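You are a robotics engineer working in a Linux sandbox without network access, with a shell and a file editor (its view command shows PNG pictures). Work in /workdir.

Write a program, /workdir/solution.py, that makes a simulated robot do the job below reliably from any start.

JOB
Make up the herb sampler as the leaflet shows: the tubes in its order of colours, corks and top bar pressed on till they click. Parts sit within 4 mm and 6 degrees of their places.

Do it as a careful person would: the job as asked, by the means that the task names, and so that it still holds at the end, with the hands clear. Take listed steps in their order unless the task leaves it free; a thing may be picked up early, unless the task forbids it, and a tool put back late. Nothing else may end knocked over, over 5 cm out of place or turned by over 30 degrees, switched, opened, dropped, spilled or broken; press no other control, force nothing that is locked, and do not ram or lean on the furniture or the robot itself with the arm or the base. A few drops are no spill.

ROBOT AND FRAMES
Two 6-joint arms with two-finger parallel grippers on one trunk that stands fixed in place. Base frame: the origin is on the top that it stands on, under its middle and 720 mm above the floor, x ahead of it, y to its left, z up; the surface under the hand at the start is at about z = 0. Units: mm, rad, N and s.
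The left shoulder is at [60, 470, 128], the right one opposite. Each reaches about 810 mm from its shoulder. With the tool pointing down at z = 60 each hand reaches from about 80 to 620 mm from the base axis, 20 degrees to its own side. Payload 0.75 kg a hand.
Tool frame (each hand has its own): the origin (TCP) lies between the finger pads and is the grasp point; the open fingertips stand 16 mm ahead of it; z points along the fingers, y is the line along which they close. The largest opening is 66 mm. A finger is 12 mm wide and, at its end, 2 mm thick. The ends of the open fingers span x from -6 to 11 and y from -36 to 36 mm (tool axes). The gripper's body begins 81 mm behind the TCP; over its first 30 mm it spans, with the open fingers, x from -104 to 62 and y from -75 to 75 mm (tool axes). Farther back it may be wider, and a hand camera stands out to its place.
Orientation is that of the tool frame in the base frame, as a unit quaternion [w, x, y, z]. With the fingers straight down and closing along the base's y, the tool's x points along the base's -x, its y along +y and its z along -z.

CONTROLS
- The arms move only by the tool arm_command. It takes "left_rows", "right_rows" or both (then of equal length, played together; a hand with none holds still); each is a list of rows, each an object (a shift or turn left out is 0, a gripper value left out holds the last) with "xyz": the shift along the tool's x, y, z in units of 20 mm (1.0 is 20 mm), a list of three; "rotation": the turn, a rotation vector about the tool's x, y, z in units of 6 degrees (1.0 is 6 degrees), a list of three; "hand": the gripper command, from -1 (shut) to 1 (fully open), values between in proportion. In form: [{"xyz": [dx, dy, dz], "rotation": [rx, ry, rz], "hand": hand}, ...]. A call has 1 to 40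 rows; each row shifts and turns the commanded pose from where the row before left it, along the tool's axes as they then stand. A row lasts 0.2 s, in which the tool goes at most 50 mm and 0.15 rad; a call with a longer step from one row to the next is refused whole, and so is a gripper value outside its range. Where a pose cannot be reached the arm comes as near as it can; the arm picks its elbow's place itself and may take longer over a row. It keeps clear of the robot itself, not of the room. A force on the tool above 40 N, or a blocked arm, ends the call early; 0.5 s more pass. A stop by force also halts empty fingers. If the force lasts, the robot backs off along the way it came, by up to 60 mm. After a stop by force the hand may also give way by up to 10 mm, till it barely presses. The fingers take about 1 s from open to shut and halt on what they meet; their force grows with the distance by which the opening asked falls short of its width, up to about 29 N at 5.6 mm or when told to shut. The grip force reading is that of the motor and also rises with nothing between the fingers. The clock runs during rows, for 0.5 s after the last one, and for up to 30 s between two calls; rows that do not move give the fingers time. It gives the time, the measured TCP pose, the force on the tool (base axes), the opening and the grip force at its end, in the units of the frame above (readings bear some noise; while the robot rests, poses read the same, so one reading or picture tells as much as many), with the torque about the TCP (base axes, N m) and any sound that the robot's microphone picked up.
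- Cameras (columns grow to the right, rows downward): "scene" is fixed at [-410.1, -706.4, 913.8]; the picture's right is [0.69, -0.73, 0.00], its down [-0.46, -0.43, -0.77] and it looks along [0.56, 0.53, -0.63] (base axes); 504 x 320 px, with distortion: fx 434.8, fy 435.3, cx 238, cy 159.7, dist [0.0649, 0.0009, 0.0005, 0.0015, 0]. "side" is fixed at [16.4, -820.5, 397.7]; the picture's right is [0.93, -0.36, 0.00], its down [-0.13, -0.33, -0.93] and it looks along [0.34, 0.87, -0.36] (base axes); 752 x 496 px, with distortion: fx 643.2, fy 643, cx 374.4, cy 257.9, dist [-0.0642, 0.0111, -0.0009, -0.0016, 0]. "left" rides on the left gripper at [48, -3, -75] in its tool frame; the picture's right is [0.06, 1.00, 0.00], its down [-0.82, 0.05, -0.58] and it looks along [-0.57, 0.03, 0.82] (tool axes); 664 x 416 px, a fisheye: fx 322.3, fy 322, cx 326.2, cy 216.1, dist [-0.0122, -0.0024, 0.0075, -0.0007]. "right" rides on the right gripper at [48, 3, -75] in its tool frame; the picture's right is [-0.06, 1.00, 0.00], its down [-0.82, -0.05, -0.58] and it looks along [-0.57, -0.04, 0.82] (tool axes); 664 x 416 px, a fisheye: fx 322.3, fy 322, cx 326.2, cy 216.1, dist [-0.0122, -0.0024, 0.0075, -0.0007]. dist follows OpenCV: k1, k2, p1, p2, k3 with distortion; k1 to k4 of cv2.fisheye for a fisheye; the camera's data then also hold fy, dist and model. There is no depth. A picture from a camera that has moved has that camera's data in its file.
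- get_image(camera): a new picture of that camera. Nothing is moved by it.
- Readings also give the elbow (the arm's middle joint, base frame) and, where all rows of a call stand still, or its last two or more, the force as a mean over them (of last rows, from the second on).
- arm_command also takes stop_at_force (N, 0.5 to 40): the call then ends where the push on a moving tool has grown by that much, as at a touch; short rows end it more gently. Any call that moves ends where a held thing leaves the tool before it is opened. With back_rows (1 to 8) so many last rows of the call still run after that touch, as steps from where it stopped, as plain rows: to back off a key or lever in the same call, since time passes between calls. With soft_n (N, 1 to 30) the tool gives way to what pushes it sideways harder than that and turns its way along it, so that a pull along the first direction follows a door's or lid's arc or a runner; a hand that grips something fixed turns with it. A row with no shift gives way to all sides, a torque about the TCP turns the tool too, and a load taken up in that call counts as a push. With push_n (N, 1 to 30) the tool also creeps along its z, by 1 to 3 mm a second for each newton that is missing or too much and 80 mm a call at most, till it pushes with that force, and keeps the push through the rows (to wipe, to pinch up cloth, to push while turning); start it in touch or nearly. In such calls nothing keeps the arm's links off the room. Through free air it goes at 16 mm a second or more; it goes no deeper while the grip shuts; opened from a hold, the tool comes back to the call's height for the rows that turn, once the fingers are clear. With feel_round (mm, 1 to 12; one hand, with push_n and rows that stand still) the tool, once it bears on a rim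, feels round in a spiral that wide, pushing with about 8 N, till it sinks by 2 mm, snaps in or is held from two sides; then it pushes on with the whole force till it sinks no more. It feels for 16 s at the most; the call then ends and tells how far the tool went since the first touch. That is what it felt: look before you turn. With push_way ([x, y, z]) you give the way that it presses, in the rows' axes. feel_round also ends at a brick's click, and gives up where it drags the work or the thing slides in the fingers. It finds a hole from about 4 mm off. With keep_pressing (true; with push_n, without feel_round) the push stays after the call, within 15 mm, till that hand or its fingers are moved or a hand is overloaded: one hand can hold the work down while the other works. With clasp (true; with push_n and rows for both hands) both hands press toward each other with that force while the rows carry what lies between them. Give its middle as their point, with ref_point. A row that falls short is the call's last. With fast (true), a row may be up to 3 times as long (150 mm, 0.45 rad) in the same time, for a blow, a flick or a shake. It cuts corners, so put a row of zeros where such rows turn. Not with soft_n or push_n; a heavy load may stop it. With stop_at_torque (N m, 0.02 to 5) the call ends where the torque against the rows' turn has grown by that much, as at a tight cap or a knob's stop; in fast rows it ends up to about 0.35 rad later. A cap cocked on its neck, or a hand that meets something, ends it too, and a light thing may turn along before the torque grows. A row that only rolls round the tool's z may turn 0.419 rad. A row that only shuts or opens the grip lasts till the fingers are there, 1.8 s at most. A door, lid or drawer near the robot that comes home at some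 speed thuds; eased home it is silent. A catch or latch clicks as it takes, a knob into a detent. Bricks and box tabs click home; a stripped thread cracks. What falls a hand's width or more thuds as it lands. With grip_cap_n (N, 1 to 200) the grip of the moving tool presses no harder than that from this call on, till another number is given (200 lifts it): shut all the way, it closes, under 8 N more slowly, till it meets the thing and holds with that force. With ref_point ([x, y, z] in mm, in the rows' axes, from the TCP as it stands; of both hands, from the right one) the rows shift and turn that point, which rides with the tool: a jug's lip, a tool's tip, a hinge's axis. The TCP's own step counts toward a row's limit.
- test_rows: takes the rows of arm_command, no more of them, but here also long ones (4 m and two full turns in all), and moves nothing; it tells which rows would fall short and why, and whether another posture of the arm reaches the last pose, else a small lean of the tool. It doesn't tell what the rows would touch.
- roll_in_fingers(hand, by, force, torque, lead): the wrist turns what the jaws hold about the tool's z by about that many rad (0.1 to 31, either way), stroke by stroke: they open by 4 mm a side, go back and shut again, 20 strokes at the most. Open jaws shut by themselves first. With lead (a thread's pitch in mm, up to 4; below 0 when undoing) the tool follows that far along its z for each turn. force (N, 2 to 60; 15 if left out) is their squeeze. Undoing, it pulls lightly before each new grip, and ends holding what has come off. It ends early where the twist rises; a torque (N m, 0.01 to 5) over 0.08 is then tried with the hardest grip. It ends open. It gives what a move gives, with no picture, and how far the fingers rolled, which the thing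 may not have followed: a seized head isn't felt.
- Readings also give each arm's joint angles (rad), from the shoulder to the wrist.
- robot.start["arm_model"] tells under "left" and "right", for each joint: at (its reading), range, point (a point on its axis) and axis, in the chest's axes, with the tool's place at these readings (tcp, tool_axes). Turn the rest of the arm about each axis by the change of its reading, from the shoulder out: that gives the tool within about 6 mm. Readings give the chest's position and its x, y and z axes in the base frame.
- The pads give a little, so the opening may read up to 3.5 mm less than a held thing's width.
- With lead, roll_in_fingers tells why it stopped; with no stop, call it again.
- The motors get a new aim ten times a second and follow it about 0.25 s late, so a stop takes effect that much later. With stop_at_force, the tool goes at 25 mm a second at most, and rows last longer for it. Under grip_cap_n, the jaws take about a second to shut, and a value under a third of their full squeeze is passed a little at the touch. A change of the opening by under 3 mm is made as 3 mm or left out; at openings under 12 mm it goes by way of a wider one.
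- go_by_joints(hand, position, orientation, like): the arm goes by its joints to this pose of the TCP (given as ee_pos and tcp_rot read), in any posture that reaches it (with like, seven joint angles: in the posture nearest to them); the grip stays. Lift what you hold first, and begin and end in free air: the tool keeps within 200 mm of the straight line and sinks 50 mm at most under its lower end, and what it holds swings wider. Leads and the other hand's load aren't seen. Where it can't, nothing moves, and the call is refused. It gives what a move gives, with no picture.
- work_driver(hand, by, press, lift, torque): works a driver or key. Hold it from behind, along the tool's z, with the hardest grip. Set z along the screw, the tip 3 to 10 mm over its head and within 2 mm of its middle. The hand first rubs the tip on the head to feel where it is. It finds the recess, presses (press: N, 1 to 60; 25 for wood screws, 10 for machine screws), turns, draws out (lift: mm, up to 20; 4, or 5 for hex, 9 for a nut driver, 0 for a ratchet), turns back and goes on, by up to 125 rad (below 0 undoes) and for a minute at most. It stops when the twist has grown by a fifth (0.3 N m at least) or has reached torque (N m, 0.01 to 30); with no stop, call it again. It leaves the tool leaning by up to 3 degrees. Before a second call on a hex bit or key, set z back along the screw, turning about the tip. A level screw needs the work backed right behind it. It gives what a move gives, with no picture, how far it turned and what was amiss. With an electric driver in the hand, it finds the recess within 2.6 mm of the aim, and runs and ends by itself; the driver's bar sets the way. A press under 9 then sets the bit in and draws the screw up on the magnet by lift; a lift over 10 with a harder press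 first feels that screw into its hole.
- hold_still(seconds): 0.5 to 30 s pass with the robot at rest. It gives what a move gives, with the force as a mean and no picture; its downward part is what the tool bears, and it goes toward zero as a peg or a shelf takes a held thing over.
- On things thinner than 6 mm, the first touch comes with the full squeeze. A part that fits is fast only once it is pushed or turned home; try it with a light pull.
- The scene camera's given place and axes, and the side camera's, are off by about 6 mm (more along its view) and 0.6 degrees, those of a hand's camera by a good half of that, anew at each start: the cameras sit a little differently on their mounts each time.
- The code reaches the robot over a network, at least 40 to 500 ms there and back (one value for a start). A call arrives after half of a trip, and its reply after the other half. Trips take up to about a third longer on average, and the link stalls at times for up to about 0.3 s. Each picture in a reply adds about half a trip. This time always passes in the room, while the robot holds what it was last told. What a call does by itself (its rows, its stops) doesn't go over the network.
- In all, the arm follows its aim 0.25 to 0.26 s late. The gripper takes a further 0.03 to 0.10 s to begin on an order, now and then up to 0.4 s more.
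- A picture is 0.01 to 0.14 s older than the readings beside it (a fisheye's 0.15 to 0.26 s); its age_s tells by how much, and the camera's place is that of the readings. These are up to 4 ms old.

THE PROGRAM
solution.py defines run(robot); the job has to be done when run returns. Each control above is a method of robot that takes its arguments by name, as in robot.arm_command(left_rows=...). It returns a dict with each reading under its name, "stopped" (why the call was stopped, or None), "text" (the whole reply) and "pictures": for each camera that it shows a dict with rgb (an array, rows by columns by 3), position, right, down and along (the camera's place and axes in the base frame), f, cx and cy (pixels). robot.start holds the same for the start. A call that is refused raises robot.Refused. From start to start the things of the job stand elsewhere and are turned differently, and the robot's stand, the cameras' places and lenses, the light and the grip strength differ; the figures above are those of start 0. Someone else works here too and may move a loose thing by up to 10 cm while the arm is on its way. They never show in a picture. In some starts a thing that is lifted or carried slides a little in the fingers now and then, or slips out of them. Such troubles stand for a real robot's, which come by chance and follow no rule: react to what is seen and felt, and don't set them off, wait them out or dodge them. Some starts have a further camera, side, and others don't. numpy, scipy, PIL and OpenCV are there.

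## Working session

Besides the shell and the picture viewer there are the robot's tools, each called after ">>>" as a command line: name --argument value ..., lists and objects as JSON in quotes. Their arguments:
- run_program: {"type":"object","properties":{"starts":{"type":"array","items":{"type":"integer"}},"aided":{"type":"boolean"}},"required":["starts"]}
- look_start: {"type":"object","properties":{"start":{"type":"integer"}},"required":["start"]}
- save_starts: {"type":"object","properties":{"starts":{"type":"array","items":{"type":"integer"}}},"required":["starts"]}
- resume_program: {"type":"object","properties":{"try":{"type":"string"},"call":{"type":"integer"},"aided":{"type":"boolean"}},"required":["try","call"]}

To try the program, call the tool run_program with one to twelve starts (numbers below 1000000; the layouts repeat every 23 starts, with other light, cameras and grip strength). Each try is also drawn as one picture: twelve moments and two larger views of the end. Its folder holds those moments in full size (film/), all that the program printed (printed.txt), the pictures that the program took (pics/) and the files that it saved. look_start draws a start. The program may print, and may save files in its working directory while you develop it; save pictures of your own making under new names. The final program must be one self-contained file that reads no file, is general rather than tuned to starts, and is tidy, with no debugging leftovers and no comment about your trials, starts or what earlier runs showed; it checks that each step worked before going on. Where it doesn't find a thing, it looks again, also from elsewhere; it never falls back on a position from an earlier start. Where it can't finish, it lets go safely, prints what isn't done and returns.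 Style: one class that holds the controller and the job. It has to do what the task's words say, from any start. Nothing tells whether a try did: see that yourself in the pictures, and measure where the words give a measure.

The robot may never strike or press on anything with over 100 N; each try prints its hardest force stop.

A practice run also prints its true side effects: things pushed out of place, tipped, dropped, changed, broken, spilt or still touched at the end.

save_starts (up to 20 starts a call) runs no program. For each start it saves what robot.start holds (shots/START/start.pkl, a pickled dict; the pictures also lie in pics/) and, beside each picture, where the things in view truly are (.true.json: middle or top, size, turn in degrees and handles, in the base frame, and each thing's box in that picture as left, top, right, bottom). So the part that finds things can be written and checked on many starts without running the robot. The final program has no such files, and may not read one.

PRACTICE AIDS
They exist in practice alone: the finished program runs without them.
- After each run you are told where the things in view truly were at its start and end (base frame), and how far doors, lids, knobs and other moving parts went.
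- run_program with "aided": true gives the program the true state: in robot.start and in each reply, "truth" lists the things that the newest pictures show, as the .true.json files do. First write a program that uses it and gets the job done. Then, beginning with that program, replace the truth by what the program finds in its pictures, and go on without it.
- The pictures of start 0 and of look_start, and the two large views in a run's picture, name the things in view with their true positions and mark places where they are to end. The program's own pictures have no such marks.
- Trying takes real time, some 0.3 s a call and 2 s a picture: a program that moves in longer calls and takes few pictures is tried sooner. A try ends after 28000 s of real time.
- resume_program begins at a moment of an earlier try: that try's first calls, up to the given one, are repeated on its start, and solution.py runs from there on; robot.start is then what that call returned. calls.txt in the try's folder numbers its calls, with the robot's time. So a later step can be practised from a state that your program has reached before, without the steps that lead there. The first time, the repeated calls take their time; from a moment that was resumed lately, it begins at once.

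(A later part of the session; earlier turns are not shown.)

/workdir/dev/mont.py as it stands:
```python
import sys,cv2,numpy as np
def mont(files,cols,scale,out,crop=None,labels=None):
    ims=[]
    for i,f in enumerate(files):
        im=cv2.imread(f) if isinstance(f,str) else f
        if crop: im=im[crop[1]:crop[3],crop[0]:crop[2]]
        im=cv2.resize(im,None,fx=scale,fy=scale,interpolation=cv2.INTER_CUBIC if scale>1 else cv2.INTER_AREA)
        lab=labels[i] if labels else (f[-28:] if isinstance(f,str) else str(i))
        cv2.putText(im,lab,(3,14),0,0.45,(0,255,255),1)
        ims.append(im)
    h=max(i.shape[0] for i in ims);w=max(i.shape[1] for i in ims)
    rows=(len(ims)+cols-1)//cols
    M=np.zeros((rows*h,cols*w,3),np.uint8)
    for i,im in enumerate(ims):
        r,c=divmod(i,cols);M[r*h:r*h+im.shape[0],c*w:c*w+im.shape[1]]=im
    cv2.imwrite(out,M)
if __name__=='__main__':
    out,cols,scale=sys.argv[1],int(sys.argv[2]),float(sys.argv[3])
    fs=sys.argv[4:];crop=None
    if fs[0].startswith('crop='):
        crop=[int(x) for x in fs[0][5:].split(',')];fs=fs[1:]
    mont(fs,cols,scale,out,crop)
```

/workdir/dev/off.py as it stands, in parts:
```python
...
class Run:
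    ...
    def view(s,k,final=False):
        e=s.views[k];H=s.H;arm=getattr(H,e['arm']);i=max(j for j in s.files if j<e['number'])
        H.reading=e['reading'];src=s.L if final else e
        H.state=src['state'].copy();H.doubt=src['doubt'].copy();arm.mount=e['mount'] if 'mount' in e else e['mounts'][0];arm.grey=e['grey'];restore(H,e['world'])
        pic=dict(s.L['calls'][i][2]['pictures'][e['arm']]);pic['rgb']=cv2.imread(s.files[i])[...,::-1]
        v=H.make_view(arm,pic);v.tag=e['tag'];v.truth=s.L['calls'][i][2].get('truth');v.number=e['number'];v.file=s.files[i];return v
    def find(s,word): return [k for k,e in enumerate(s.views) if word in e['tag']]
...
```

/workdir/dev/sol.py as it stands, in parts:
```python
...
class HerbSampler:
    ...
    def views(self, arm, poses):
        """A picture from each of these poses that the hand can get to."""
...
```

```bash
cd /workdir/dev; cat src/h_job.py src/z_end.py
```

```text
    # ------------------------------------------------------------ looking round

    def park(self, arm):
        if arm.side * self.pose(arm)[1, 3] < 300 or self.pose(arm)[2, 3] < 190:
            self.travel(arm, lookout(arm, PARKING))

    def views(self, arm, poses):
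        """A picture from each of these poses that the hand can get to."""
        for pose in poses:
            self.park(self.other(arm))
            try:
                self.travel(arm, pose, None if arm.load else FULL_OPENING)
            except NoWay:
                continue
            yield self.look(arm)

    def gazes(self, arm, point=None):
        """Poses that look at the stand, or at one point of it, from many sides."""
        return [gaze(arm, apply(self.stand(), (arm.side * x, 0, STAND_TOP) if point is None else point), *how)
                for x, *how in GAZES]

    def survey_stand(self):
        """Looks from here and there until the stand is found."""
        for arm in sorted((self.left, self.right), key=lambda arm: bool(arm.load)):
            places = [lookout(arm, place) for place in STAND_VIEWS]
            for view in self.views(arm, places + (self.gazes(arm) if self.places else [])):
                if self.find_stand(view):
                    self.stand_lost, self.stand_sure = False, True
                    return
        raise Trouble("the stand is not to be seen")

    def calibrate(self, arm):
        """Looks at the stand from several sides until one set of the arm's errors explains the pictures."""
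        prior, views = (self.state.copy(), self.doubt.copy()), []
        for view in self.views(arm, self.gazes(arm)):
            views.append(view)
            for first in range(len(views)) if len(views) > 3 else ():
                if self.calibrate_mount(views) and self.find_stand(views[first]):
                    fits = [self.track_stand(each, 10) for each in views[first + 1:] + views[:first]]
                    if sum(bool(found) and found.share > 0.75 for found in fits) >= 3:
                        self.plate += sum(self.plate_side(each) for each in views)
                        return
                self.state, self.doubt = (part.copy() for part in prior)
        self.stand_lost = True
        raise Trouble(f"the {arm.name} camera does not make out the stand")

    def survey(self, kind, enough):
        """Looks for parts of a kind, first where one was lost, until there are enough."""
        first = self.right if kind is CORK else self.left
        lookouts = [(arm, lookout(arm, place)) for arm, place in product((first, self.other(first)), TABLE_VIEWS)]
        if self.lost is not None:
            lookouts.sort(key=lambda pair: np.linalg.norm(apply(pair[1], CAMERA + 320 * CLEAR_SIGHT)[:2] - self.lost[:2]))
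        for arm, pose in lookouts:
            for view in self.views(arm, [] if enough() else [pose]):
                self.note(view, kind)
        self.lost = None

    def survey_plate(self):
        """Learns which side of the stand is its front."""
        for arm in (self.left, self.right):
            for view in self.views(arm, (pose for pose in self.gazes(arm) if abs(self.plate) < 3)):
                self.plate += self.plate_side(view) if self.track_stand(view) else 0
        if not self.plate:
            raise Trouble("the stand's label plate is not to be seen")

    def survey_leaflet(self):
        """Finds the tubes, reads their order, and lists the places to fill in the order of the steps."""
        self.survey(TUBE, lambda: len(self.loose(TUBE)) >= 6)
        tubes = sorted(self.loose(TUBE), key=lambda tube: -tube.share)[:6]
        if len(tubes) < 6:
            raise Trouble(f"only {len(tubes)} tubes are to be seen")
        self.note_block(tubes)
        for view in chain(*(self.views(arm, [lookout(arm, place) for place in LEAFLET_VIEWS]) for arm in (self.left, self.right))):
            self.note(view, BAR)
            order = self.read_leaflet(view, tubes)
            if order:
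                break
        else:
            raise Trouble("the leaflet cannot be read")
        holes = HOLES if self.plate < 0 else HOLES[::-1]
        row = [make_place(TUBE, f"tube {k + 1}", holes[k], HOLE_FLOOR, order[k].colour) for k in range(6)]
        self.places = [place for step in (row[:3], row[3:]) for place in sorted(step, key=lambda place: place.seat[0, 3])]
        self.places += [make_place(CORK, f"cork {list(holes).index(x) + 1}", x, CORK_SEAT) for x in HOLES[[2, 1, 0, 3, 4, 5]]]
        self.places.append(make_place(BAR, "top bar", 0, POST_TOP))

    def all_found(self, kind):
        return len(self.loose(kind)) >= sum(place.kind is kind and not place.filled for place in self.places)

    def observe(self, arm):
        """Measures the stand and the held part in one picture."""
        view, before = self.look(arm), self.stand()
        if not (self.track_stand(view) or self.stand_sure):
            self.stand_lost = True
            raise Trouble("the stand is not where it was")
        if np.linalg.norm(gap(self.stand(), before) * [1, 1, 1, 150, 150, 150]) > 12:
            raise Trouble("the stand has moved")
        if arm.load:
            self.check_load(view, arm)
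        return view

    def inspect(self, place):
        """Looks at a place from up to four sides; the pose of its part there, or None if it is empty."""
        point, misses = middle_of(place.kind, place.seat), 0
        arms = sorted((self.left, self.right), key=lambda arm: np.linalg.norm(self.pose(arm)[:3, 3] - apply(self.stand(), point)))
        for view in chain([self.look(arms[0])], *(self.views(arm, self.gazes(arm, point)) for arm in arms)):
            tracked, pose = self.track_stand(view), self.measure(view, place)
            misses += bool(tracked)
            if pose is not None or misses == 4:
                return pose
        self.stand_lost = True
        raise Trouble(f"the place of {place.name} is not to be seen")

    # ------------------------------------------------------------ handling

    def over_stand(self, point):
        return (abs(apply(inverse(self.stand()), point)[:2]) < STAND_HALF).all()

    def confirm(self, view, part):
        """Measures a part from close by, and calls for a new plan if it has gone or moved."""
        kind, before = part.kind, part.pose
        if not self.locate(view, part) and not self.over_stand(before[:3, 3]):
            self.forget(part)
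            self.note(view, kind)
            self.lost = before[:3, 3]
            raise Trouble(f"the {kind.name} is not where it was")
        if (np.linalg.norm(middle_of(kind, part.pose) - middle_of(kind, before)) > 10
                or np.linalg.norm((part.pose - before)[:3, 0 if kind is BAR else 2]) > 0.2):
            raise Trouble(f"the {kind.name} has moved")

    def take(self, part, plan):
        """Has a close look at a part, and picks it up."""
        arm, kind, (facing, lean, roll) = plan.arm, part.kind, plan.way
        middle, along, self.recent = middle_of(kind, part.pose), self.long_way(part), part
        ahead = heading(middle - arm.points[1])
        # A hand that leans far sees badly, so it first looks from above.
        above = [gaze(arm, middle, arm.side * np.degrees(way), 10, distance) for distance, way
                 in product((160, 220), (facing, ahead + wrapped(facing - ahead) / 2, ahead)) if lean > 0.5]
        view = next(self.views(arm, above), None)
        if view:
            self.confirm(view, part)
        self.park(self.other(arm))
        self.travel(arm, backed(self.grip(part, *plan.way)[0], 50), kind.width + TAKE)
        (self.locate if view else self.confirm)(self.look(arm), part)
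        tool, held = self.grip(part, facing + (0 if along is None else wrapped(self.long_way(part) - along)), lean, roll)
        self.move(arm, backed(tool, 30), tool, speed=14)
        self.settle(arm, PAD, tool, 1.5)
        part.held = shifted(held, apply(inverse(self.pose(arm)), tool[:3, 3]) * (1, 0, 1))
        self.set_opening(arm, 0)
        part.width = self.opening(arm)
        if not -5.5 < part.width - kind.width < 3.5:
            self.set_opening(arm, kind.width + TAKE)
            self.move(arm, backed(tool, 50), speed=14, free=False)
            raise Trouble(f"the fingers missed the {kind.name}")
        self.forget(part)
        arm.load = part
        self.move(arm, shifted(tool, LIFT * UP), speed=10, free=False)

    def carry(self, arm, targets, rise, steepest):
        """Brings the held part to `rise` over the best of the target poses, and tells which that is."""
        tools, opening = [target @ inverse(arm.load.held) for target in targets], arm.load.kind.width + LET_GO
        self.park(self.other(arm))
        left = list(range(len(tools)))
        for _ in range(6):
            choice = self.choose(arm, [tools[k] for k in left], opening, self.solids(), rise, steepest, leeway=1)
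            if choice is None:
                break
            index = left.pop(choice[1])
            try:
                self.travel(arm, shifted(tools[index], rise * UP))
                return index
            except NoWay:
                continue
        raise NoWay(f"the {arm.load.kind.name} cannot be brought to its place")

    def release(self, arm):
        self.move(arm, self.pose(arm), free=False)
        self.set_opening(arm, self.opening(arm) + LET_GO)
        arm.load = None

    def withdraw(self, arm):
        self.move(arm, backed(self.pose(arm), 50), speed=12, free=False)

    def set_down(self, arm, poses):
        """Sets the held part on the table, in one of these poses."""
        part = arm.load
        pose = poses[self.carry(arm, poses, LIFT, STEEPEST)]
        self.check_load(self.look(arm), arm)
        self.move(arm, shifted(pose, 7 * UP) @ inverse(part.held), speed=12)
        self.lower(arm, 24)
        self.release(arm)
        part.pose = pose
        self.parts.append(part)
        self.withdraw(arm)

    def put_aside(self, arm):
        """Gets rid of the held part: a cork goes to a free spot, the others go back where they were."""
        part, self.setbacks = arm.load, self.setbacks + 1
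        poses = spins(part.pose, part.kind.turns)
        if part.kind is CORK:
            rests = [(0, 0), *product(CORK_TILTS[2:3], np.radians(np.arange(0, 360, 45)))]
            poses = [pose for spot in self.free_spots()[:6] for rest in rests for pose in spins(resting(CORK, spot, 0, *rest))]
        self.set_down(arm, poses)

    def candidates(self, place):
        """The loose parts that would do for a place, the handiest first."""
        parts = [part for part in self.loose(place.kind) if place.kind is not TUBE or self.belongs(part.colour) is place]
        return sorted(parts, key=lambda part: (part is not self.recent, tilt_of(part.pose) > 0.5, -part.pose[1, 3]))

    def fetch(self, place, targets):
        """Takes up a part for a place, or gets one a step nearer to that."""
        kind = place.kind
        self.survey(kind, lambda: self.candidates(place) and (self.lost is None or self.all_found(kind)))
        for self.margin, part in product((BODY_MARGIN, BODY_MARGIN / 2, 0), self.candidates(place)):
            plan, stopover = self.plan(part, targets, kind.rise, kind.steepest, part), None
            if plan is None:
                plan, stopover = self.plan_stopover(part, targets)
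            if plan is None:
                continue
            # Once it is held, the top bar hides the stand from the hand that places it.
            for view in self.views(plan.arm, plan.stops[1:] if kind is BAR else ()):
                self.track_stand(view)
            self.take(part, plan)
            if stopover:
                self.set_down(plan.arm, stopover)
            return
        self.forget(*self.candidates(place))
        raise Trouble(f"no {kind.name} is to be had")

    def bring(self, place):
        """Brings a part over its place; returns the arm, and the part's pose to be in the stand's frame."""
        kind, seats = place.kind, spins(place.seat, place.kind.turns)
        for _ in range(8):
            targets = [self.stand() @ seat for seat in seats]
            arm = self.left if self.left.load else self.right
            if not arm.load:
                self.fetch(place, targets)
                continue
            try:
                return arm, seats[self.carry(arm, targets, kind.rise, kind.steepest)]
            except NoWay:
                self.put_aside(arm)
        raise Trouble(f"no {kind.name} can be brought to its place")

    def over(self, arm, seat, height):
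        """The tool pose that holds the load so high over its seat in the stand."""
        return self.stand() @ shifted(seat, height * UP) @ inverse(arm.load.held)

    def height_over(self, arm, seat):
        return (self.pose(arm) @ arm.load.held)[2, 3] - seat[2, 3]

    def watch(self, arm):
        """The other hand measures the held top bar and the stand from the side."""
        watcher = self.other(arm)
        for x, y, z, facing, lean in BAR_VIEWS:
            axes = tool_axes(self.state[26] - np.pi / 2 + watcher.side * np.radians(facing), np.radians(lean))
            goal = make_pose(apply(self.stand(), (watcher.side * x, y, z)), axes)
            try:
                if np.linalg.norm(gap(goal, self.pose(watcher))) > 8:
                    self.travel(watcher, goal, FULL_OPENING)
            except NoWay:
                continue
            if self.check_load(self.observe(watcher), arm):
                return

    def line_up(self, arm, seat, height):
        """Measures stand and load close together, and holds the load so high over its seat."""
        if arm.load.kind is BAR:
            self.check_load(self.look(arm), arm)
            self.move(arm, self.over(arm, seat, height), speed=8)
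            self.watch(arm)
        else:
            self.observe(arm)
            self.move(arm, self.over(arm, seat, height), speed=8)
            self.observe(arm)

    def enter(self, arm, mouth):
        """Lets the held part sink in at a mouth, with a twist wherever it sticks; True if it went in."""
        kind, foot, goal = arm.load.kind, arm.load.held[:3, 3], -5
        self.settle(arm, foot, self.over(arm, mouth, 4), 0.6)
        for _ in range(6):
            self.ease(arm, foot, self.over(arm, mouth, goal))
            if self.height_over(arm, mouth) > max(goal + 2, -8):
                self.wring(arm, foot, kind.wring)
            height = self.height_over(arm, mouth)
            if height < -8:
                return True
            goal = height - 2 if height > -2.5 else max(height - 6, -11.5)
        return kind is CORK and height < -4.5

    def insert(self, arm, seat):
        """Puts the held part into its place, as far as it goes without force."""
        kind = arm.load.kind
        for offset in ((0, 0), (0, 0), (1.5, 0), (-1.5, 0), (0, 1.5), (0, -1.5)):
            self.line_up(arm, seat, kind.depth + 8)
            mouth = shifted(seat, (*offset, kind.depth))
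            if self.enter(arm, mouth):
                if kind is TUBE:
                    self.move(arm, self.over(arm, seat, -5), speed=5, free=False)
                if self.height_over(arm, seat) < 8:
                    return
            self.move(arm, self.over(arm, mouth, 14), speed=8, free=False)
            self.setbacks += 1
        if kind is CORK:
            self.put_aside(arm)
        raise Trouble(f"the {kind.name} does not go in")

    def thumb(self, place, proud):
        """Presses with shut fingertips on a part that stands so proud of its seat, until it clicks."""
        spot = apply(place.seat, (2 * place.kind.half[2] + proud) * UP)
        top, options = apply(self.stand(), spot), []
        for arm in (self.left, self.right):
            ahead = heading(top - arm.points[1])
            tools = [make_pose(top + 14 * UP - axes @ TIP, axes) for axes in
                     (tool_axes(ahead + twisted, lean) for twisted, lean in product((0, -0.4, 0.4), LEANS[5:10]))]
            choice = self.choose(arm, tools, 0, self.solids(), 10, 0.62)
            if choice:
                options.append((choice[0] + np.linalg.norm(self.pose(arm)[:3, 3] - top) / 80, arm, tools[choice[1]]))
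        if not options:
            raise NoWay(f"no hand can press on {place.name}")
        _, arm, tool = min(options, key=lambda option: option[0])
        self.park(self.other(arm))
        self.travel(arm, tool, 0)
        self.observe(arm)
        tool, floor = shifted(tool, apply(self.stand(), spot) - top), top[2] - proud - 4
        self.settle(arm, TIP, shifted(tool, -6 * UP), 1.2)
        self.ease(arm, TIP, shifted(tool, -15 * UP))
        place.pressed = True
        self.press(arm, TIP, floor)
        if not self.clicked and apply(self.pose(arm), TIP)[2] < floor:
            place.filled, self.lost = False, top
        self.move(arm, backed(tool, 10), speed=8, free=False)

    # ------------------------------------------------------------ the job

    def put(self, place):
        """Gets a part into a place and checks it. After a mishap this carries on from where things stand."""
        kind = place.kind
        if not place.filled and self.lost is not None and self.over_stand(self.lost):
            place.filled = self.inspect(place) is not None
        if not place.filled:
            arm, seat = self.bring(place)
            self.insert(arm, seat)
            self.release(arm)
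            place.filled = True
            self.withdraw(arm)
        pose, seat = self.inspect(place), self.stand() @ place.seat
        if pose is None:
            place.filled, self.lost = False, seat[:3, 3]
            raise Trouble(f"{place.name} is not in its place")
        askew = tilt_of(pose) > 0.25 or np.linalg.norm(apply(pose - seat, kind.balls[:, :3]), axis=1).max() > 8.5
        if askew and (kind is not CORK or place.pressed):
            place.pressed = False
            place.filled, self.recent = False, SimpleNamespace(kind=kind, pose=pose, colour=place.colour)
            self.parts.append(self.recent)
            raise Trouble(f"{place.name} sits askew")
        if kind is not TUBE and not self.clicked:
            self.thumb(place, max(0, (pose - seat)[2, 3] - 1))
            if not self.clicked:
                raise Trouble(f"{place.name} does not click")
        place.done, self.lost = True, None

    def recover(self):
        """Takes the arms in hand, as after a stop, and looks for the stand if that is needed."""
        self.anchor(self.left)
        self.anchor(self.right)
        if self.stand_lost:
            self.survey_stand()

    def persist(self, step, *arguments):
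        """Does a step, and tries again when it goes wrong."""
        self.clicked, self.stand_sure, self.setbacks, self.margin = False, False, 0, BODY_MARGIN
        for attempt in range(12):
            try:
                if attempt:
                    self.recover()
                return step(*arguments)
            except Trouble as trouble:
                last, self.setbacks = trouble, self.setbacks + 1
        raise last

    def clear_away(self):
        """Sets down what the hands still hold and takes them out of the way."""
        for arm in (self.left, self.right):
            if arm.load:
                self.put_aside(arm)
            self.park(arm)

    def run(self):
        try:
            self.persist(self.recover)
            self.persist(self.calibrate, self.left)
            self.persist(self.calibrate, self.right)
            self.persist(self.survey_plate)
            self.persist(self.survey_leaflet)
            for kind in (BAR, CORK):
                self.persist(self.survey, kind, lambda: self.all_found(kind))
            for place in self.places:
                self.persist(self.put, place)
        except Trouble as trouble:
            missing = ", ".join(place.name for place in self.places if not place.done) or "the whole sampler"
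            print(f"Stopped, because {trouble}. Not done: {missing}.")
        try:
            self.persist(self.clear_away)
        except Trouble as trouble:
            print(f"The hands are not clear, because {trouble}.")

def run(robot):
    HerbSampler(robot).run()
```

```bash
cd /workdir/dev; cat debug.py e24.py none.py build.sh off.py
```

```text
# ================================================================ development harness
import pickle, os, sys, time, traceback, copy


def plain(reply):
    out = {k: v for k, v in reply.items() if k not in ("pictures",)}
    out["pictures"] = {c: {k: v for k, v in p.items() if k != "rgb"} for c, p in reply.get("pictures", {}).items()}
    return out


class Spy:
    """Passes calls on to the robot and keeps them for offline replay."""

    def __init__(self, robot):
        self.robot, self.start, self.Refused = robot, robot.start, robot.Refused
        self.calls, self.truth, self.now = [], {}, 0.0
        self.file = open("log.txt", "w", buffering=1)

    def say(self, *words):
        print("[%d %.0fs]" % (len(self.calls), self.now), *words, file=self.file)

    def __getattr__(self, name):
        def call(**kwargs):
            try:
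                reply = getattr(self.robot, name)(**kwargs)
            except self.robot.Refused as error:
                self.calls.append((name, kwargs, str(error)))
                self.say("REFUSED", name, error)
                raise
            self.calls.append((name, kwargs, plain(reply)))
            self.now = reply.get("time_s", self.now)
            for line in reply.get("text", "").split("\n"):
                if any(w in line.lower() for w in ("sound", "click", "thud", "heard")): self.say("SOUND", line[:200])
            if reply.get("stopped"):
                self.say("STOPPED", name, reply["stopped"])
            return reply
        return call


def flat(part):
    return part and {**vars(part), "kind": part.kind.name}


def dump(H):
    return copy.deepcopy(dict(places=[flat(p) for p in H.places], fixtures=H.fixtures, span=H.span, plate=H.plate, lost=H.lost, stand_lost=H.stand_lost,
                              parts=[flat(p) for p in H.parts], loads=[flat(a.load) for a in (H.left, H.right)]))


def restore(H, world):
    kinds = {k.name: k for k in (TUBE, CORK, BAR)}
    back = lambda d: d and SimpleNamespace(**{**d, "kind": kinds[d["kind"]]})
    world = copy.deepcopy(world)
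    H.parts = [back(p) for p in world.pop("parts")]
    if "slots" in world:
        colours = world["colours"] or [None] * 6
        H.places = [make_place(TUBE, "t", x, HOLE_FLOOR, c) for x, c in zip(HOLES, colours[::-1] if world["plate"] > 0 else colours)] + [make_place(CORK, "c", x, CORK_SEAT) for x in HOLES] + [make_place(BAR, "b", 0, POST_TOP)]
        for p, f in zip(H.places, world["slots"] + world["corked"] + [world["bar_on"]]): p.filled = p.done = f
        world["stand_lost"] = False
    else: H.places = [back(p) for p in world.pop("places")]
    for p in H.places: vars(p).setdefault("pressed", False)
    world.setdefault("span", (-430, 480))
    H.left.load, H.right.load = [back(p) for p in world.pop("loads")]
    vars(H).update(world)


def short(x):
    if isinstance(x, SimpleNamespace):
        if hasattr(x, "side"): return x.name[0].upper()
        if hasattr(x, "rgb"): return "v%d" % x.number
        if hasattr(x, "seat"): return x.name
        if hasattr(x, "way"): return "plan(%s %s c%.0f)" % (x.arm.name[0].upper(), np.degrees(x.way).round().astype(int).tolist(), x.cost)
        if hasattr(x, "kind"): return "%s(%s t%.0f)" % (x.kind.name, middle_of(x.kind, x.pose).round(1).tolist(), np.degrees(tilt_of(x.pose)))
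        if hasattr(x, "outline"): return x.name
        if hasattr(x, "share"): return "fit(%d %.2f)" % (x.hits, x.share)
    if isinstance(x, np.ndarray):
        if x.shape == (6,): return "%s%s" % (x[:3].round(1).tolist(), np.degrees(x[3:]).round(1).tolist())
        return str((x[:3, 3] if x.shape == (4, 4) else x).round(1).tolist())
    if isinstance(x, (list, tuple)): return "[%d]" % len(x) if len(x) > 6 else "[" + " ".join(map(short, x)) + "]"
    if callable(x): return ""
    return "%.2f" % x if isinstance(x, float) else str(x)


def traced(name, before=False):
    def method(self, *args, **kwargs):
        text = name + " " + " ".join(map(short, args))
        if before: self.say(">", text); self.tag = name
        try:
            result = getattr(HerbSampler, name)(self, *args, **kwargs)
        except Trouble as trouble:
            if not getattr(trouble, "told", 0): self.say("TROUBLE in", text, ":", trouble)
            trouble.told = 1
            raise
        if not before: self.say("   ", name, *map(short, args), "->", short(result))
        return result
    return method


class Dev(HerbSampler):
    for _name in ("put", "take", "set_down", "put_aside", "insert", "recover", "survey_stand", "calibrate", "survey_leaflet", "inspect", "thumb"): locals()[_name] = traced(_name, True)
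    for _name in ("locate", "find_stand", "plate_side", "find_tubes", "find_corks", "find_bars", "calibrate_mount", "carry"): locals()[_name] = traced(_name)

    def track_stand(self, view, *args):
        self.place(view); a, t = self.stand(), view.tool
        result = super().track_stand(view, *args)
        self.say("    track", short(view), None if result is None else short(gap(inverse(self.stand()) @ view.tool, inverse(a) @ t)), short(result))
        return result

    def check_load(self, view, arm):
        a = arm.load.held
        result = super().check_load(view, arm)
        self.say("    load", short(view), short(view.arm), short(result), short(gap(arm.load.held, a)))
        return result

    def measure(self, view, place):
        pose = super().measure(view, place)
        self.say("    measure", short(view), place.name, None if pose is None else short(gap(pose, self.stand() @ place.seat)))
        return pose

    def press(self, arm, point, forces):
        self.pressing = point, apply(self.pose(arm), point)
        self.say("    touch", short(apply(inverse(self.stand()), self.pressing[1])), "lean %.0f" % np.degrees(lean_of(self.pose(arm))))
        try: return super().press(arm, point, forces)
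        finally: self.pressing = None

    def lead(self, arm, *angles):
        super().lead(arm, *angles)
        if getattr(self, "pressing", None):
            out = unit((self.pressing[1] - arm.points[1]) * (1, 1, 0)); axes = np.array([out, np.cross(UP, out), UP])
            self.say("      pressed", short(axes @ (apply(self.pose(arm), self.pressing[0]) - self.pressing[1])), short(axes @ self.reading[arm.name + "_force"]))

    def ease(self, arm, point, goal):
        before = self.miss(arm, point, goal)
        super().ease(arm, point, goal)
        self.say("      ease", short(before * (1, 1, 1, 138)), "->", short(self.miss(arm, point, goal) * (1, 1, 1, 138)))

    def wring(self, arm, point, angle):
        before = self.pose(arm)
        super().wring(arm, point, angle)
        self.say("      wring", short(-self.miss(arm, point, before) * (1, 1, 1, 138)))

    def set_opening(self, arm, opening):
        super().set_opening(arm, opening)
        self.say("    opening", short(opening), self.opening(arm), self.reading[arm.name + "_grasp_force"])

    def checkpoint(self, name):
        arms = [{k: getattr(a, k) for k in ("aim", "trim", "mount", "grey")} for a in (self.left, self.right)]
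        pickle.dump(dict(world=dump(self), state=self.state, doubt=self.doubt, arms=arms, calls=len(self.robot.calls)), open("cp_%s.pkl" % name, "wb"))
        self.say("CHECKPOINT", name, len(self.robot.calls))

    def resume(self, path):
        cp = pickle.load(open(path, "rb"))
        restore(self, cp["world"]); self.state, self.doubt = cp["state"], cp["doubt"]
        for arm, values in zip((self.left, self.right), cp["arms"]): vars(arm).update(values)

    def persist(self, step, *arguments):
        self.checkpoint("%03d" % len(self.robot.calls))
        return super().persist(step, *arguments)

    def __init__(self, robot):
        super().__init__(Spy(robot))
        self.say, self.shots, self.tag = self.robot.say, [], ""
        self.truth0 = robot.start.get("truth")

    def look(self, arm, *args, **kwargs):
        view = super().look(arm, *args, **kwargs)
        view.number = len(self.robot.calls)
        self.shots.append(dict(number=view.number, arm=arm.name, tag=self.tag, reading=plain(self.reading),
                               state=self.state.copy(), doubt=self.doubt.copy(), mount=arm.mount,
                               grey=arm.grey, world=dump(self)))
        return view

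    def save(self):
        pickle.dump(dict(start=plain(self.robot.start), calls=self.robot.calls, views=self.shots,
                         state=self.state, doubt=self.doubt), open("log.pkl", "wb"))

    def true(self, word):
        return [t for t in self.truth0 if word in t["name"]]


def guarded(job, work):
    try:
        work()
    except Exception:
        job.say(traceback.format_exc())
        print(traceback.format_exc().splitlines()[-1][-150:])
    finally:
        job.save()


def run(robot):
    H = Dev(robot)
    guarded(H, H.run)
    H.checkpoint("end")


def resumed(robot, folder, name):
    """A Dev at checkpoint `name` of an earlier try; resume_program must be given the same call."""
    class Old:
        start = pickle.load(open(folder + "/log.pkl", "rb"))["start"]
        def __getattr__(self, key): return getattr(robot, key)
    H = Dev(Old())
    H.resume("%s/cp_%s.pkl" % (folder, name))
    H.reading = H.robot.hold_still(seconds=0.5)
    return H


class Dropper(Dev):
    """Lets go of parts on the way, for practice. drops: {(kind name, n-th carry): part of the way}"""
    drops, carries, due = {}, None, None

    def carry(self, arm, *args):
        self.carries = self.carries or {}
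        name = arm.load.kind.name
        self.carries[name] = self.carries.get(name, 0) + 1
        self.due = self.drops.get((name, self.carries[name]))
        try: return super().carry(arm, *args)
        finally: self.due = None

    def send(self, arm, aims, opening=None):
        if self.due is not None and arm.load:
            aims, self.due = aims[:1 + int(self.due * len(aims))], None
            super().send(arm, aims)
            self.say("DROP", arm.load.kind.name, short(self.pose(arm)))
            self.robot.arm_command(**{arm.name + "_rows": [{"hand": 2 * (arm.load.width + 3.5) / 66 - 1}, {}, {}]})
            return self.call(self.robot.arm_command, **{arm.name + "_rows": [{"hand": -1}]})
        super().send(arm, aims, opening)


def run(robot):
    H = Dropper(robot)
    rng = np.random.default_rng(int(abs(robot.start["left_ee_pos"][0]) * 10))
    H.drops = {("tube", k + 1): rng.uniform(lo, lo + 0.3) for k, lo in enumerate(rng.permutation([0, 0.25, 0.6]))}
    def work():
        H.persist(H.recover); H.persist(H.calibrate, H.left); H.persist(H.calibrate, H.right)
        H.persist(H.survey_plate); H.persist(H.survey_leaflet)
        for k in rng.permutation(6)[:3]:
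            try: H.bring(H.places[k])
            except Trouble: H.recover()
        H.tag = "fallen"
        for view in H.views(H.left, [lookout(H.left, p) for p in TABLE_VIEWS]): pass
        for view in H.views(H.right, [lookout(H.right, p) for p in TABLE_VIEWS[6:9]]): pass
    guarded(H, work)

#!/bin/bash
# build.sh [experiment.py]: sol.py = the clean program; solution.py = sol.py + debug + experiment
cd /workdir/dev; cat src/*.py > sol.py
if [ -n "$1" ]; then cat sol.py debug.py $1 > ../solution.py; else cp sol.py ../solution.py; fi
python3 -m py_compile ../solution.py
import os
os.environ['OMP_NUM_THREADS']=os.environ['OPENBLAS_NUM_THREADS']='1'
"""offline access to the pictures of a run"""
import pickle,glob,os,json,copy
from sol import *
cv2.setNumThreads(0)
from mont import mont
import truth
exec(open('/workdir/dev/debug.py').read())
class Fake:
    class Refused(Exception): pass
class Run:
        s.path=path if os.path.isdir(path) else '/workdir/runs/'+path
        s.L=pickle.load(open(s.path+'/log.pkl','rb'));s.seed=int(s.path.rstrip('/').split('start')[-1])
        files=sorted((f for f in glob.glob(s.path+'/pics/*.png') if not os.path.basename(f).startswith('000_')),key=lambda f:int(os.path.basename(f).split('_')[0]))
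        gi=[i for i,c in enumerate(s.L['calls']) if c[0]=='get_image']
        s.files=dict(zip(gi,files[len(files)-len(gi):]));s.views=s.L['views']
        r=Fake();r.start=s.L['start'];s.H=HerbSampler(r)
    def view(s,k,final=False):
        e=s.views[k];H=s.H;arm=getattr(H,e['arm']);i=max(j for j in s.files if j<e['number'])
        H.reading=e['reading'];src=s.L if final else e
        H.state=src['state'].copy();H.doubt=src['doubt'].copy();arm.mount=e['mount'] if 'mount' in e else e['mounts'][0];arm.grey=e['grey'];restore(H,e['world'])
        pic=dict(s.L['calls'][i][2]['pictures'][e['arm']]);pic['rgb']=cv2.imread(s.files[i])[...,::-1]
        v=H.make_view(arm,pic);v.tag=e['tag'];v.truth=s.L['calls'][i][2].get('truth');v.number=e['number'];v.file=s.files[i];return v
    def find(s,word): return [k for k,e in enumerate(s.views) if word in e['tag']]
    def at(s,number): return [k for k,e in enumerate(s.views) if e['number']==number][0]
def image(v,scale=1):
    im=np.ascontiguousarray(v.rgb[...,::-1].astype(np.uint8))
    return cv2.resize(im,None,fx=scale,fy=scale,interpolation=cv2.INTER_CUBIC) if scale!=1 else im
def dots(im,px,scale=1,col=(255,0,255),r=1):
    for p in np.atleast_2d(px):
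        if np.isfinite(p).all() and abs(p).max()<5000: cv2.circle(im,tuple((((p+.5)*scale-.5)*16).round().astype(int).tolist()),int(r*16),col,-1,cv2.LINE_AA,4)
def outline(im,v,pose,shape,scale=1,col=(255,0,255),r=1):
    o=shape(apply(inverse(pose),v.pose[:3,3]));dots(im,pixels_of(v,apply(pose,o[:,:3])),scale,col,r)
def crop(im,c,half,scale=1):
    c=(np.array(c)*scale).astype(int);h=(np.array(half)*scale*np.ones(2)).astype(int)
    p=cv2.copyMakeBorder(im,4000//4,4000//4,4000//4,4000//4,cv2.BORDER_CONSTANT);c=np.clip(c,-1000+h,np.array(im.shape[1::-1])+1000-h)+1000
    return p[c[1]-h[1]:c[1]+h[1],c[0]-h[0]:c[0]+h[0]].copy()
def label(im,text): cv2.putText(im,text,(3,13),0,.42,(0,0,0),3);cv2.putText(im,text,(3,13),0,.42,(0,255,255),1);return im
def start_view(s,name):
    r=Fake();r.start=truth.start(s);H=HerbSampler(r);arm=getattr(H,name);r.get_image=lambda camera:r.start;r.hold_still=lambda seconds:r.start
    return H,H.look(arm)
def true_in(s,name): return json.load(open(f'/workdir/shots/{s}/pics/000_{name}.true.json'))['things']

def replay(path):
    """views in order with a calibration that is redone by the present code"""
    R=Run(path);r=Fake();r.start=R.L['start'];H=HerbSampler(r)
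    for e in R.views:
        arm=getattr(H,e['arm']);i=max(j for j in R.files if j<e['number']);H.reading=e['reading']
        if arm.mount is None: arm.mount=e['mount'] if 'mount' in e else e['mounts'][0]
        pic=dict(R.L['calls'][i][2]['pictures'][e['arm']]);pic['rgb']=cv2.imread(R.files[i])[...,::-1]
        v=H.make_view(arm,pic);v.tag=e['tag'];v.seed=R.seed;v.number=e['number'];yield H,v

def views_of(path,*tags):
    """views with the final offline calibration"""
    st=pickle.load(open(path+'/recal.pkl','rb'))
    for H,v in replay(path):
        if v.tag.startswith(tags):
            H.state,H.doubt=st[0].copy(),st[1].copy();H.place(v);H.mask_fingers(v);yield H,v
def nearest(seed,word,p):
    ts=[t for t in truth.things(seed) if word in t['name']]
    if not ts: return None,np.full(3,999.)
    t=min(ts,key=lambda t:np.linalg.norm(t['centre']-p));return t,p-t['centre']
RUNS=sorted(glob.glob('/workdir/runs/00[79]*'))
def pmap(f,xs):
    from multiprocessing import Pool
    with Pool(2) as P: return P.map(f,xs)
```

```bash
cd /workdir/dev; cat t60.py; cat truth.py | head -30; for s in 0 3 6 9 16 20; do echo == $s; grep -E "DROP|TROUBLE|Traceback|Error" ../runs/024_start$s/log.txt | cut -c1-160 | head -14; done
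```

```text
from off import *
for name,nums in (('022_start19',(485,491,494,497,500)),('022_start16',(144,150,154)),('022_start15',(9,18,21,31))):
    R=Run(name);H=R.H
    for n in nums:
        v=R.view(R.at(n));a=H.state.copy();f=H.find_stand(v);print(name,n,short(f),(H.state[24:]-a[24:]).round(2),'arm change',np.degrees(H.state-a)[v.arm.offsets].round(1))
import json,glob,pickle,numpy as np
def things(s):
    th={}
    for f in glob.glob(f'/workdir/shots/{s%23}/pics/*.true.json'):
        for t in json.load(open(f))['things']:
            th[(t['name'],tuple(t['centre']))]=t
    return [th[k] for k in sorted(th)]
def start(s): return pickle.load(open(f'/workdir/shots/{s}/start.pkl','rb'))
== 0
[66 104s] DROP tube [278.0, 195.8, 237.6]
[68 107s] TROUBLE in carry L [24] 52 0.80 : the tube has slipped out of the fingers
[80 125s] DROP tube [299.6, 327.4, 190.5]
[82 128s] TROUBLE in carry L [24] 52 0.80 : the tube has slipped out of the fingers
[164 265s] DROP tube [257.7, 92.7, 168.4]
[166 268s] TROUBLE in carry L [24] 52 0.80 : the tube has slipped out of the fingers
== 3
[48 77s] DROP tube [277.2, 156.0, 200.2]
[50 79s] TROUBLE in carry L [24] 52 0.80 : the tube has slipped out of the fingers
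[109 180s] DROP tube [351.5, 258.7, 189.6]
[111 183s] TROUBLE in carry L [24] 52 0.80 : the tube has slipped out of the fingers
[123 204s] DROP tube [233.2, 272.6, 184.3]
[125 206s] TROUBLE in carry L [24] 52 0.80 : the tube has slipped out of the fingers
== 6
[54 95s] DROP tube [269.9, 252.9, 153.6]
[56 98s] TROUBLE in carry L [24] 52 0.80 : the tube has slipped out of the fingers
[68 120s] DROP tube [320.7, 200.7, 249.4]
[70 122s] TROUBLE in carry L [24] 52 0.80 : the tube has slipped out of the fingers
[153 277s] DROP tube [293.7, 84.6, 174.4]
[155 280s] TROUBLE in carry L [24] 52 0.80 : the tube has slipped out of the fingers
== 9
[69 129s] DROP tube [353.3, 312.2, 173.2]
[71 132s] TROUBLE in carry L [24] 52 0.80 : the tube has slipped out of the fingers
[84 153s] DROP tube [367.2, 396.9, 286.6]
[86 155s] TROUBLE in carry L [24] 52 0.80 : the tube has slipped out of the fingers
[98 176s] DROP tube [241.8, 160.9, 249.7]
[100 179s] TROUBLE in carry L [24] 52 0.80 : the tube has slipped out of the fingers
== 16
[54 89s] DROP tube [361.0, 203.8, 187.7]
[56 91s] TROUBLE in carry L [24] 52 0.80 : the tube has slipped out of the fingers
[68 113s] DROP tube [255.1, 35.4, 201.4]
[70 116s] TROUBLE in carry L [24] 52 0.80 : the tube has slipped out of the fingers
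[94 162s] TROUBLE in take tube([411.8, 364.2, 59.3] t0) plan(L [-62, 10, 0] c1) : the tube is not where it was
== 20
[45 78s] DROP tube [324.5, 157.6, 175.5]
[47 81s] TROUBLE in carry L [24] 52 0.80 : the tube has slipped out of the fingers
[59 103s] DROP tube [304.6, 366.6, 266.3]
[61 106s] TROUBLE in carry L [24] 52 0.80 : the tube has slipped out of the fingers
[76 132s] DROP tube [290.3, 125.9, 172.7]
[78 135s] TROUBLE in carry L [24] 52 0.80 : the tube has slipped out of the fingers
```

```bash
cd /workdir/dev; sed -n '/\[66 /,$p' ../runs/024_start16/log.txt | cut -c1-220 | head -40; echo; tail -8 ../runs/024_start9/log.txt | cut -c1-220; cat ../runs/024_start16/printed.txt | tail -5; ls ../runs/024_start16
```

```text
[66 106s]     opening 0 23.8 32.2
[68 113s] DROP tube [255.1, 35.4, 201.4]
[70 116s] TROUBLE in carry L [24] 52 0.80 : the tube has slipped out of the fingers
[70 116s] > recover 
[75 122s]     find_tubes v75 -> [tube([300.2, 222.9, 59.5] t0) tube([315.8, 278.7, 59.7] t0)]
[78 127s]     find_tubes v78 -> [tube([361.0, 207.4, 56.7] t0) tube([300.1, 222.4, 61.8] t0)]
[82 136s]     find_tubes v82 -> [tube([299.5, 221.3, 63.3] t0) tube([357.7, 206.2, 62.1] t0) tube([364.9, 239.3, 63.7] t0) tube([318.0, 284.4, 57.7] t0) tube([411.8, 364.2, 59.3] t0)]
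[86 144s]     find_tubes v86 -> [tube([357.7, 205.4, 61.5] t0) tube([389.2, 317.8, 61.9] t0) tube([374.1, 262.0, 61.2] t0)]
[90 152s]     find_tubes v90 -> [tube([299.8, 221.5, 61.5] t0) tube([326.5, 313.0, 59.0] t0)]
[90 152s] > take tube([411.8, 364.2, 59.3] t0) plan(L [-62, 10, 0] c1)
[94 162s]     locate v94 tube([411.8, 364.2, 59.3] t0) -> False
[94 162s]     find_tubes v94 -> [tube([315.9, 276.2, 59.9] t0) tube([390.1, 315.3, 57.4] t0)]
[94 162s] TROUBLE in take tube([411.8, 364.2, 59.3] t0) plan(L [-62, 10, 0] c1) : the tube is not where it was
[94 162s] > recover 

[91 160s]     find_tubes v91 -> [tube([316.2, 357.8, 57.8] t0) tube([281.4, 404.8, 56.9] t0) tube([401.7, 345.3, 55.1] t0) tube([352.7, 308.1, 54.2] t0) tube([364.4, 393.9, 59.8] t0) tube([330.1, 441.6, 58.5] t0)]
[91 160s] > take tube([281.4, 404.8, 56.9] t0) plan(L [-16, 10, 0] c0)
[94 165s]     locate v94 tube([282.0, 405.9, 57.8] t1) -> True
[96 170s]     opening 0 23.9 33.4
[98 176s] DROP tube [241.8, 160.9, 249.7]
[99 178s] SOUND heard: thud
[100 179s] TROUBLE in carry L [24] 52 0.80 : the tube has slipped out of the fingers
[100 179s] > recover 
calls.txt
cp_000.pkl
cp_006.pkl
cp_018.pkl
cp_031.pkl
cp_041.pkl
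film
film.png
log.pkl
log.txt
pics
printed.txt
solution.py
```

```bash
cd /workdir/dev; cat > t61.py <<'E'
from off import *
for s in (0,3,6,9,16,20):
    R=Run('024_start%d'%s);ks=R.find('fallen');print(s,len(ks),len(R.views))
    v=R.view(len(R.views)-1);seen={}
    for k in ks:
        i=max(j for j in R.files if j<R.views[k]['number'])
        for t in R.L['calls'][i][2].get('truth') or []:
            if 'tube' in t['name']: seen[t['name']]=t
    for t in seen.values(): print('   ',{k:t[k] for k in t if k not in('box','size','handles')})
E
python3 t61.py | cut -c1-170
```

```text
0 15 61
    {'name': 'teak tube stand', 'centre': [313.0, -10.0, 73.0], 'yaw': 88.0, 'tilt': 0, 'foot_top_z': [0.0, 146.0]}
    {'name': 'moringa tube', 'centre': [213.0, 184.0, 13.0], 'yaw': -80.0, 'tilt': 90, 'foot_top_z': [-5.0, 30.0]}
    {'name': 'roselle tube', 'centre': [355.0, 332.0, 38.0], 'yaw': -84.0, 'tilt': 90, 'foot_top_z': [23.0, 53.0]}
    {'name': 'lemongrass tube', 'centre': [381.0, 220.0, 61.0], 'yaw': -84.0, 'tilt': 0, 'foot_top_z': [6.0, 116.0]}
    {'name': 'blue pea tube', 'centre': [316.0, 272.0, 61.0], 'yaw': -84.0, 'tilt': 0, 'foot_top_z': [6.0, 116.0]}
    {'name': 'turmeric tube', 'centre': [322.0, 214.0, 61.0], 'yaw': -84.0, 'tilt': 0, 'foot_top_z': [6.0, 116.0]}
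    {'name': 'basil tube', 'centre': [259.0, 97.0, 55.0], 'yaw': -129.0, 'tilt': 0, 'foot_top_z': [0.0, 110.0]}
3 15 47
    {'name': 'teak tube stand', 'centre': [334.0, 14.0, 73.0], 'yaw': -87.0, 'tilt': 0, 'foot_top_z': [0.0, 146.0]}
    {'name': 'moringa tube', 'centre': [350.0, 377.0, 61.0], 'yaw': -90.0, 'tilt': 0, 'foot_top_z': [6.0, 116.0]}
    {'name': 'roselle tube', 'centre': [189.0, 146.0, 13.0], 'yaw': -80.0, 'tilt': 90, 'foot_top_z': [-5.0, 30.0]}
    {'name': 'lemongrass tube', 'centre': [350.0, 262.0, 61.0], 'yaw': -88.0, 'tilt': 0, 'foot_top_z': [6.0, 116.0]}
    {'name': 'blue pea tube', 'centre': [235.0, 273.0, 55.0], 'yaw': -91.0, 'tilt': 0, 'foot_top_z': [0.0, 110.0]}
    {'name': 'turmeric tube', 'centre': [290.0, 261.0, 61.0], 'yaw': -90.0, 'tilt': 0, 'foot_top_z': [6.0, 116.0]}
    {'name': 'basil tube', 'centre': [350.0, 319.0, 61.0], 'yaw': -90.0, 'tilt': 0, 'foot_top_z': [6.0, 116.0]}
6 15 57
    {'name': 'teak tube stand', 'centre': [296.0, 50.0, 73.0], 'yaw': -121.0, 'tilt': 0, 'foot_top_z': [0.0, 146.0]}
    {'name': 'moringa tube', 'centre': [360.0, 378.0, 61.0], 'yaw': -76.0, 'tilt': 0, 'foot_top_z': [6.0, 116.0]}
    {'name': 'roselle tube', 'centre': [302.0, 364.0, 61.0], 'yaw': -76.0, 'tilt': 0, 'foot_top_z': [6.0, 116.0]}
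    {'name': 'lemongrass tube', 'centre': [301.0, 79.0, 95.0], 'yaw': -104.0, 'tilt': 0, 'foot_top_z': [40.0, 150.0]}
    {'name': 'blue pea tube', 'centre': [276.0, 247.0, 55.0], 'yaw': -82.0, 'tilt': 0, 'foot_top_z': [0.0, 110.0]}
    {'name': 'turmeric tube', 'centre': [329.0, 251.0, 61.0], 'yaw': -76.0, 'tilt': 0, 'foot_top_z': [6.0, 116.0]}
    {'name': 'basil tube', 'centre': [262.0, 213.0, 13.0], 'yaw': -109.0, 'tilt': 90, 'foot_top_z': [-4.0, 29.0]}
9 15 39
    {'name': 'teak tube stand', 'centre': [258.0, 99.0, 73.0], 'yaw': -79.0, 'tilt': 0, 'foot_top_z': [0.0, 146.0]}
    {'name': 'moringa tube', 'centre': [338.0, 438.0, 61.0], 'yaw': -54.0, 'tilt': 0, 'foot_top_z': [6.0, 116.0]}
    {'name': 'roselle tube', 'centre': [246.0, 161.0, 65.0], 'yaw': -94.0, 'tilt': 0, 'foot_top_z': [10.0, 120.0]}
    {'name': 'lemongrass tube', 'centre': [405.0, 344.0, 61.0], 'yaw': -54.0, 'tilt': 0, 'foot_top_z': [6.0, 116.0]}
    {'name': 'blue pea tube', 'centre': [323.0, 356.0, 61.0], 'yaw': -54.0, 'tilt': 0, 'foot_top_z': [6.0, 116.0]}
    {'name': 'turmeric tube', 'centre': [357.0, 309.0, 61.0], 'yaw': -54.0, 'tilt': 0, 'foot_top_z': [6.0, 116.0]}
    {'name': 'basil tube', 'centre': [372.0, 390.0, 61.0], 'yaw': -51.0, 'tilt': 0, 'foot_top_z': [6.0, 116.0]}
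16 15 38
    {'name': 'teak tube stand', 'centre': [286.0, -22.0, 73.0], 'yaw': -65.0, 'tilt': 0, 'foot_top_z': [0.0, 146.0]}
    {'name': 'moringa tube', 'centre': [388.0, 319.0, 61.0], 'yaw': -105.0, 'tilt': 0, 'foot_top_z': [6.0, 116.0]}
    {'name': 'roselle tube', 'centre': [259.0, 35.0, 65.0], 'yaw': -120.0, 'tilt': 0, 'foot_top_z': [10.0, 120.0]}
    {'name': 'lemongrass tube', 'centre': [358.0, 206.0, 61.0], 'yaw': -109.0, 'tilt': 0, 'foot_top_z': [6.0, 116.0]}
    {'name': 'blue pea tube', 'centre': [315.0, 278.0, 61.0], 'yaw': -105.0, 'tilt': 0, 'foot_top_z': [6.0, 116.0]}
    {'name': 'turmeric tube', 'centre': [300.0, 222.0, 61.0], 'yaw': -105.0, 'tilt': 0, 'foot_top_z': [6.0, 116.0]}
    {'name': 'basil tube', 'centre': [373.0, 263.0, 61.0], 'yaw': -105.0, 'tilt': 0, 'foot_top_z': [6.0, 116.0]}
20 15 32
    {'name': 'teak tube stand', 'centre': [354.0, 17.0, 73.0], 'yaw': -92.0, 'tilt': 0, 'foot_top_z': [0.0, 146.0]}
    {'name': 'moringa tube', 'centre': [288.0, 127.0, 55.0], 'yaw': -148.0, 'tilt': 0, 'foot_top_z': [0.0, 110.0]}
    {'name': 'roselle tube', 'centre': [320.0, 399.0, 61.0], 'yaw': -80.0, 'tilt': 0, 'foot_top_z': [6.0, 116.0]}
    {'name': 'lemongrass tube', 'centre': [399.0, 295.0, 61.0], 'yaw': -80.0, 'tilt': 0, 'foot_top_z': [6.0, 116.0]}
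    {'name': 'blue pea tube', 'centre': [330.0, 342.0, 61.0], 'yaw': -80.0, 'tilt': 0, 'foot_top_z': [6.0, 116.0]}
    {'name': 'turmeric tube', 'centre': [254.0, 158.0, 13.0], 'yaw': -89.0, 'tilt': 90, 'foot_top_z': [-3.0, 28.0]}
    {'name': 'basil tube', 'centre': [305.0, 366.0, 81.0], 'yaw': -83.0, 'tilt': 0, 'foot_top_z': [26.0, 136.0]}
```

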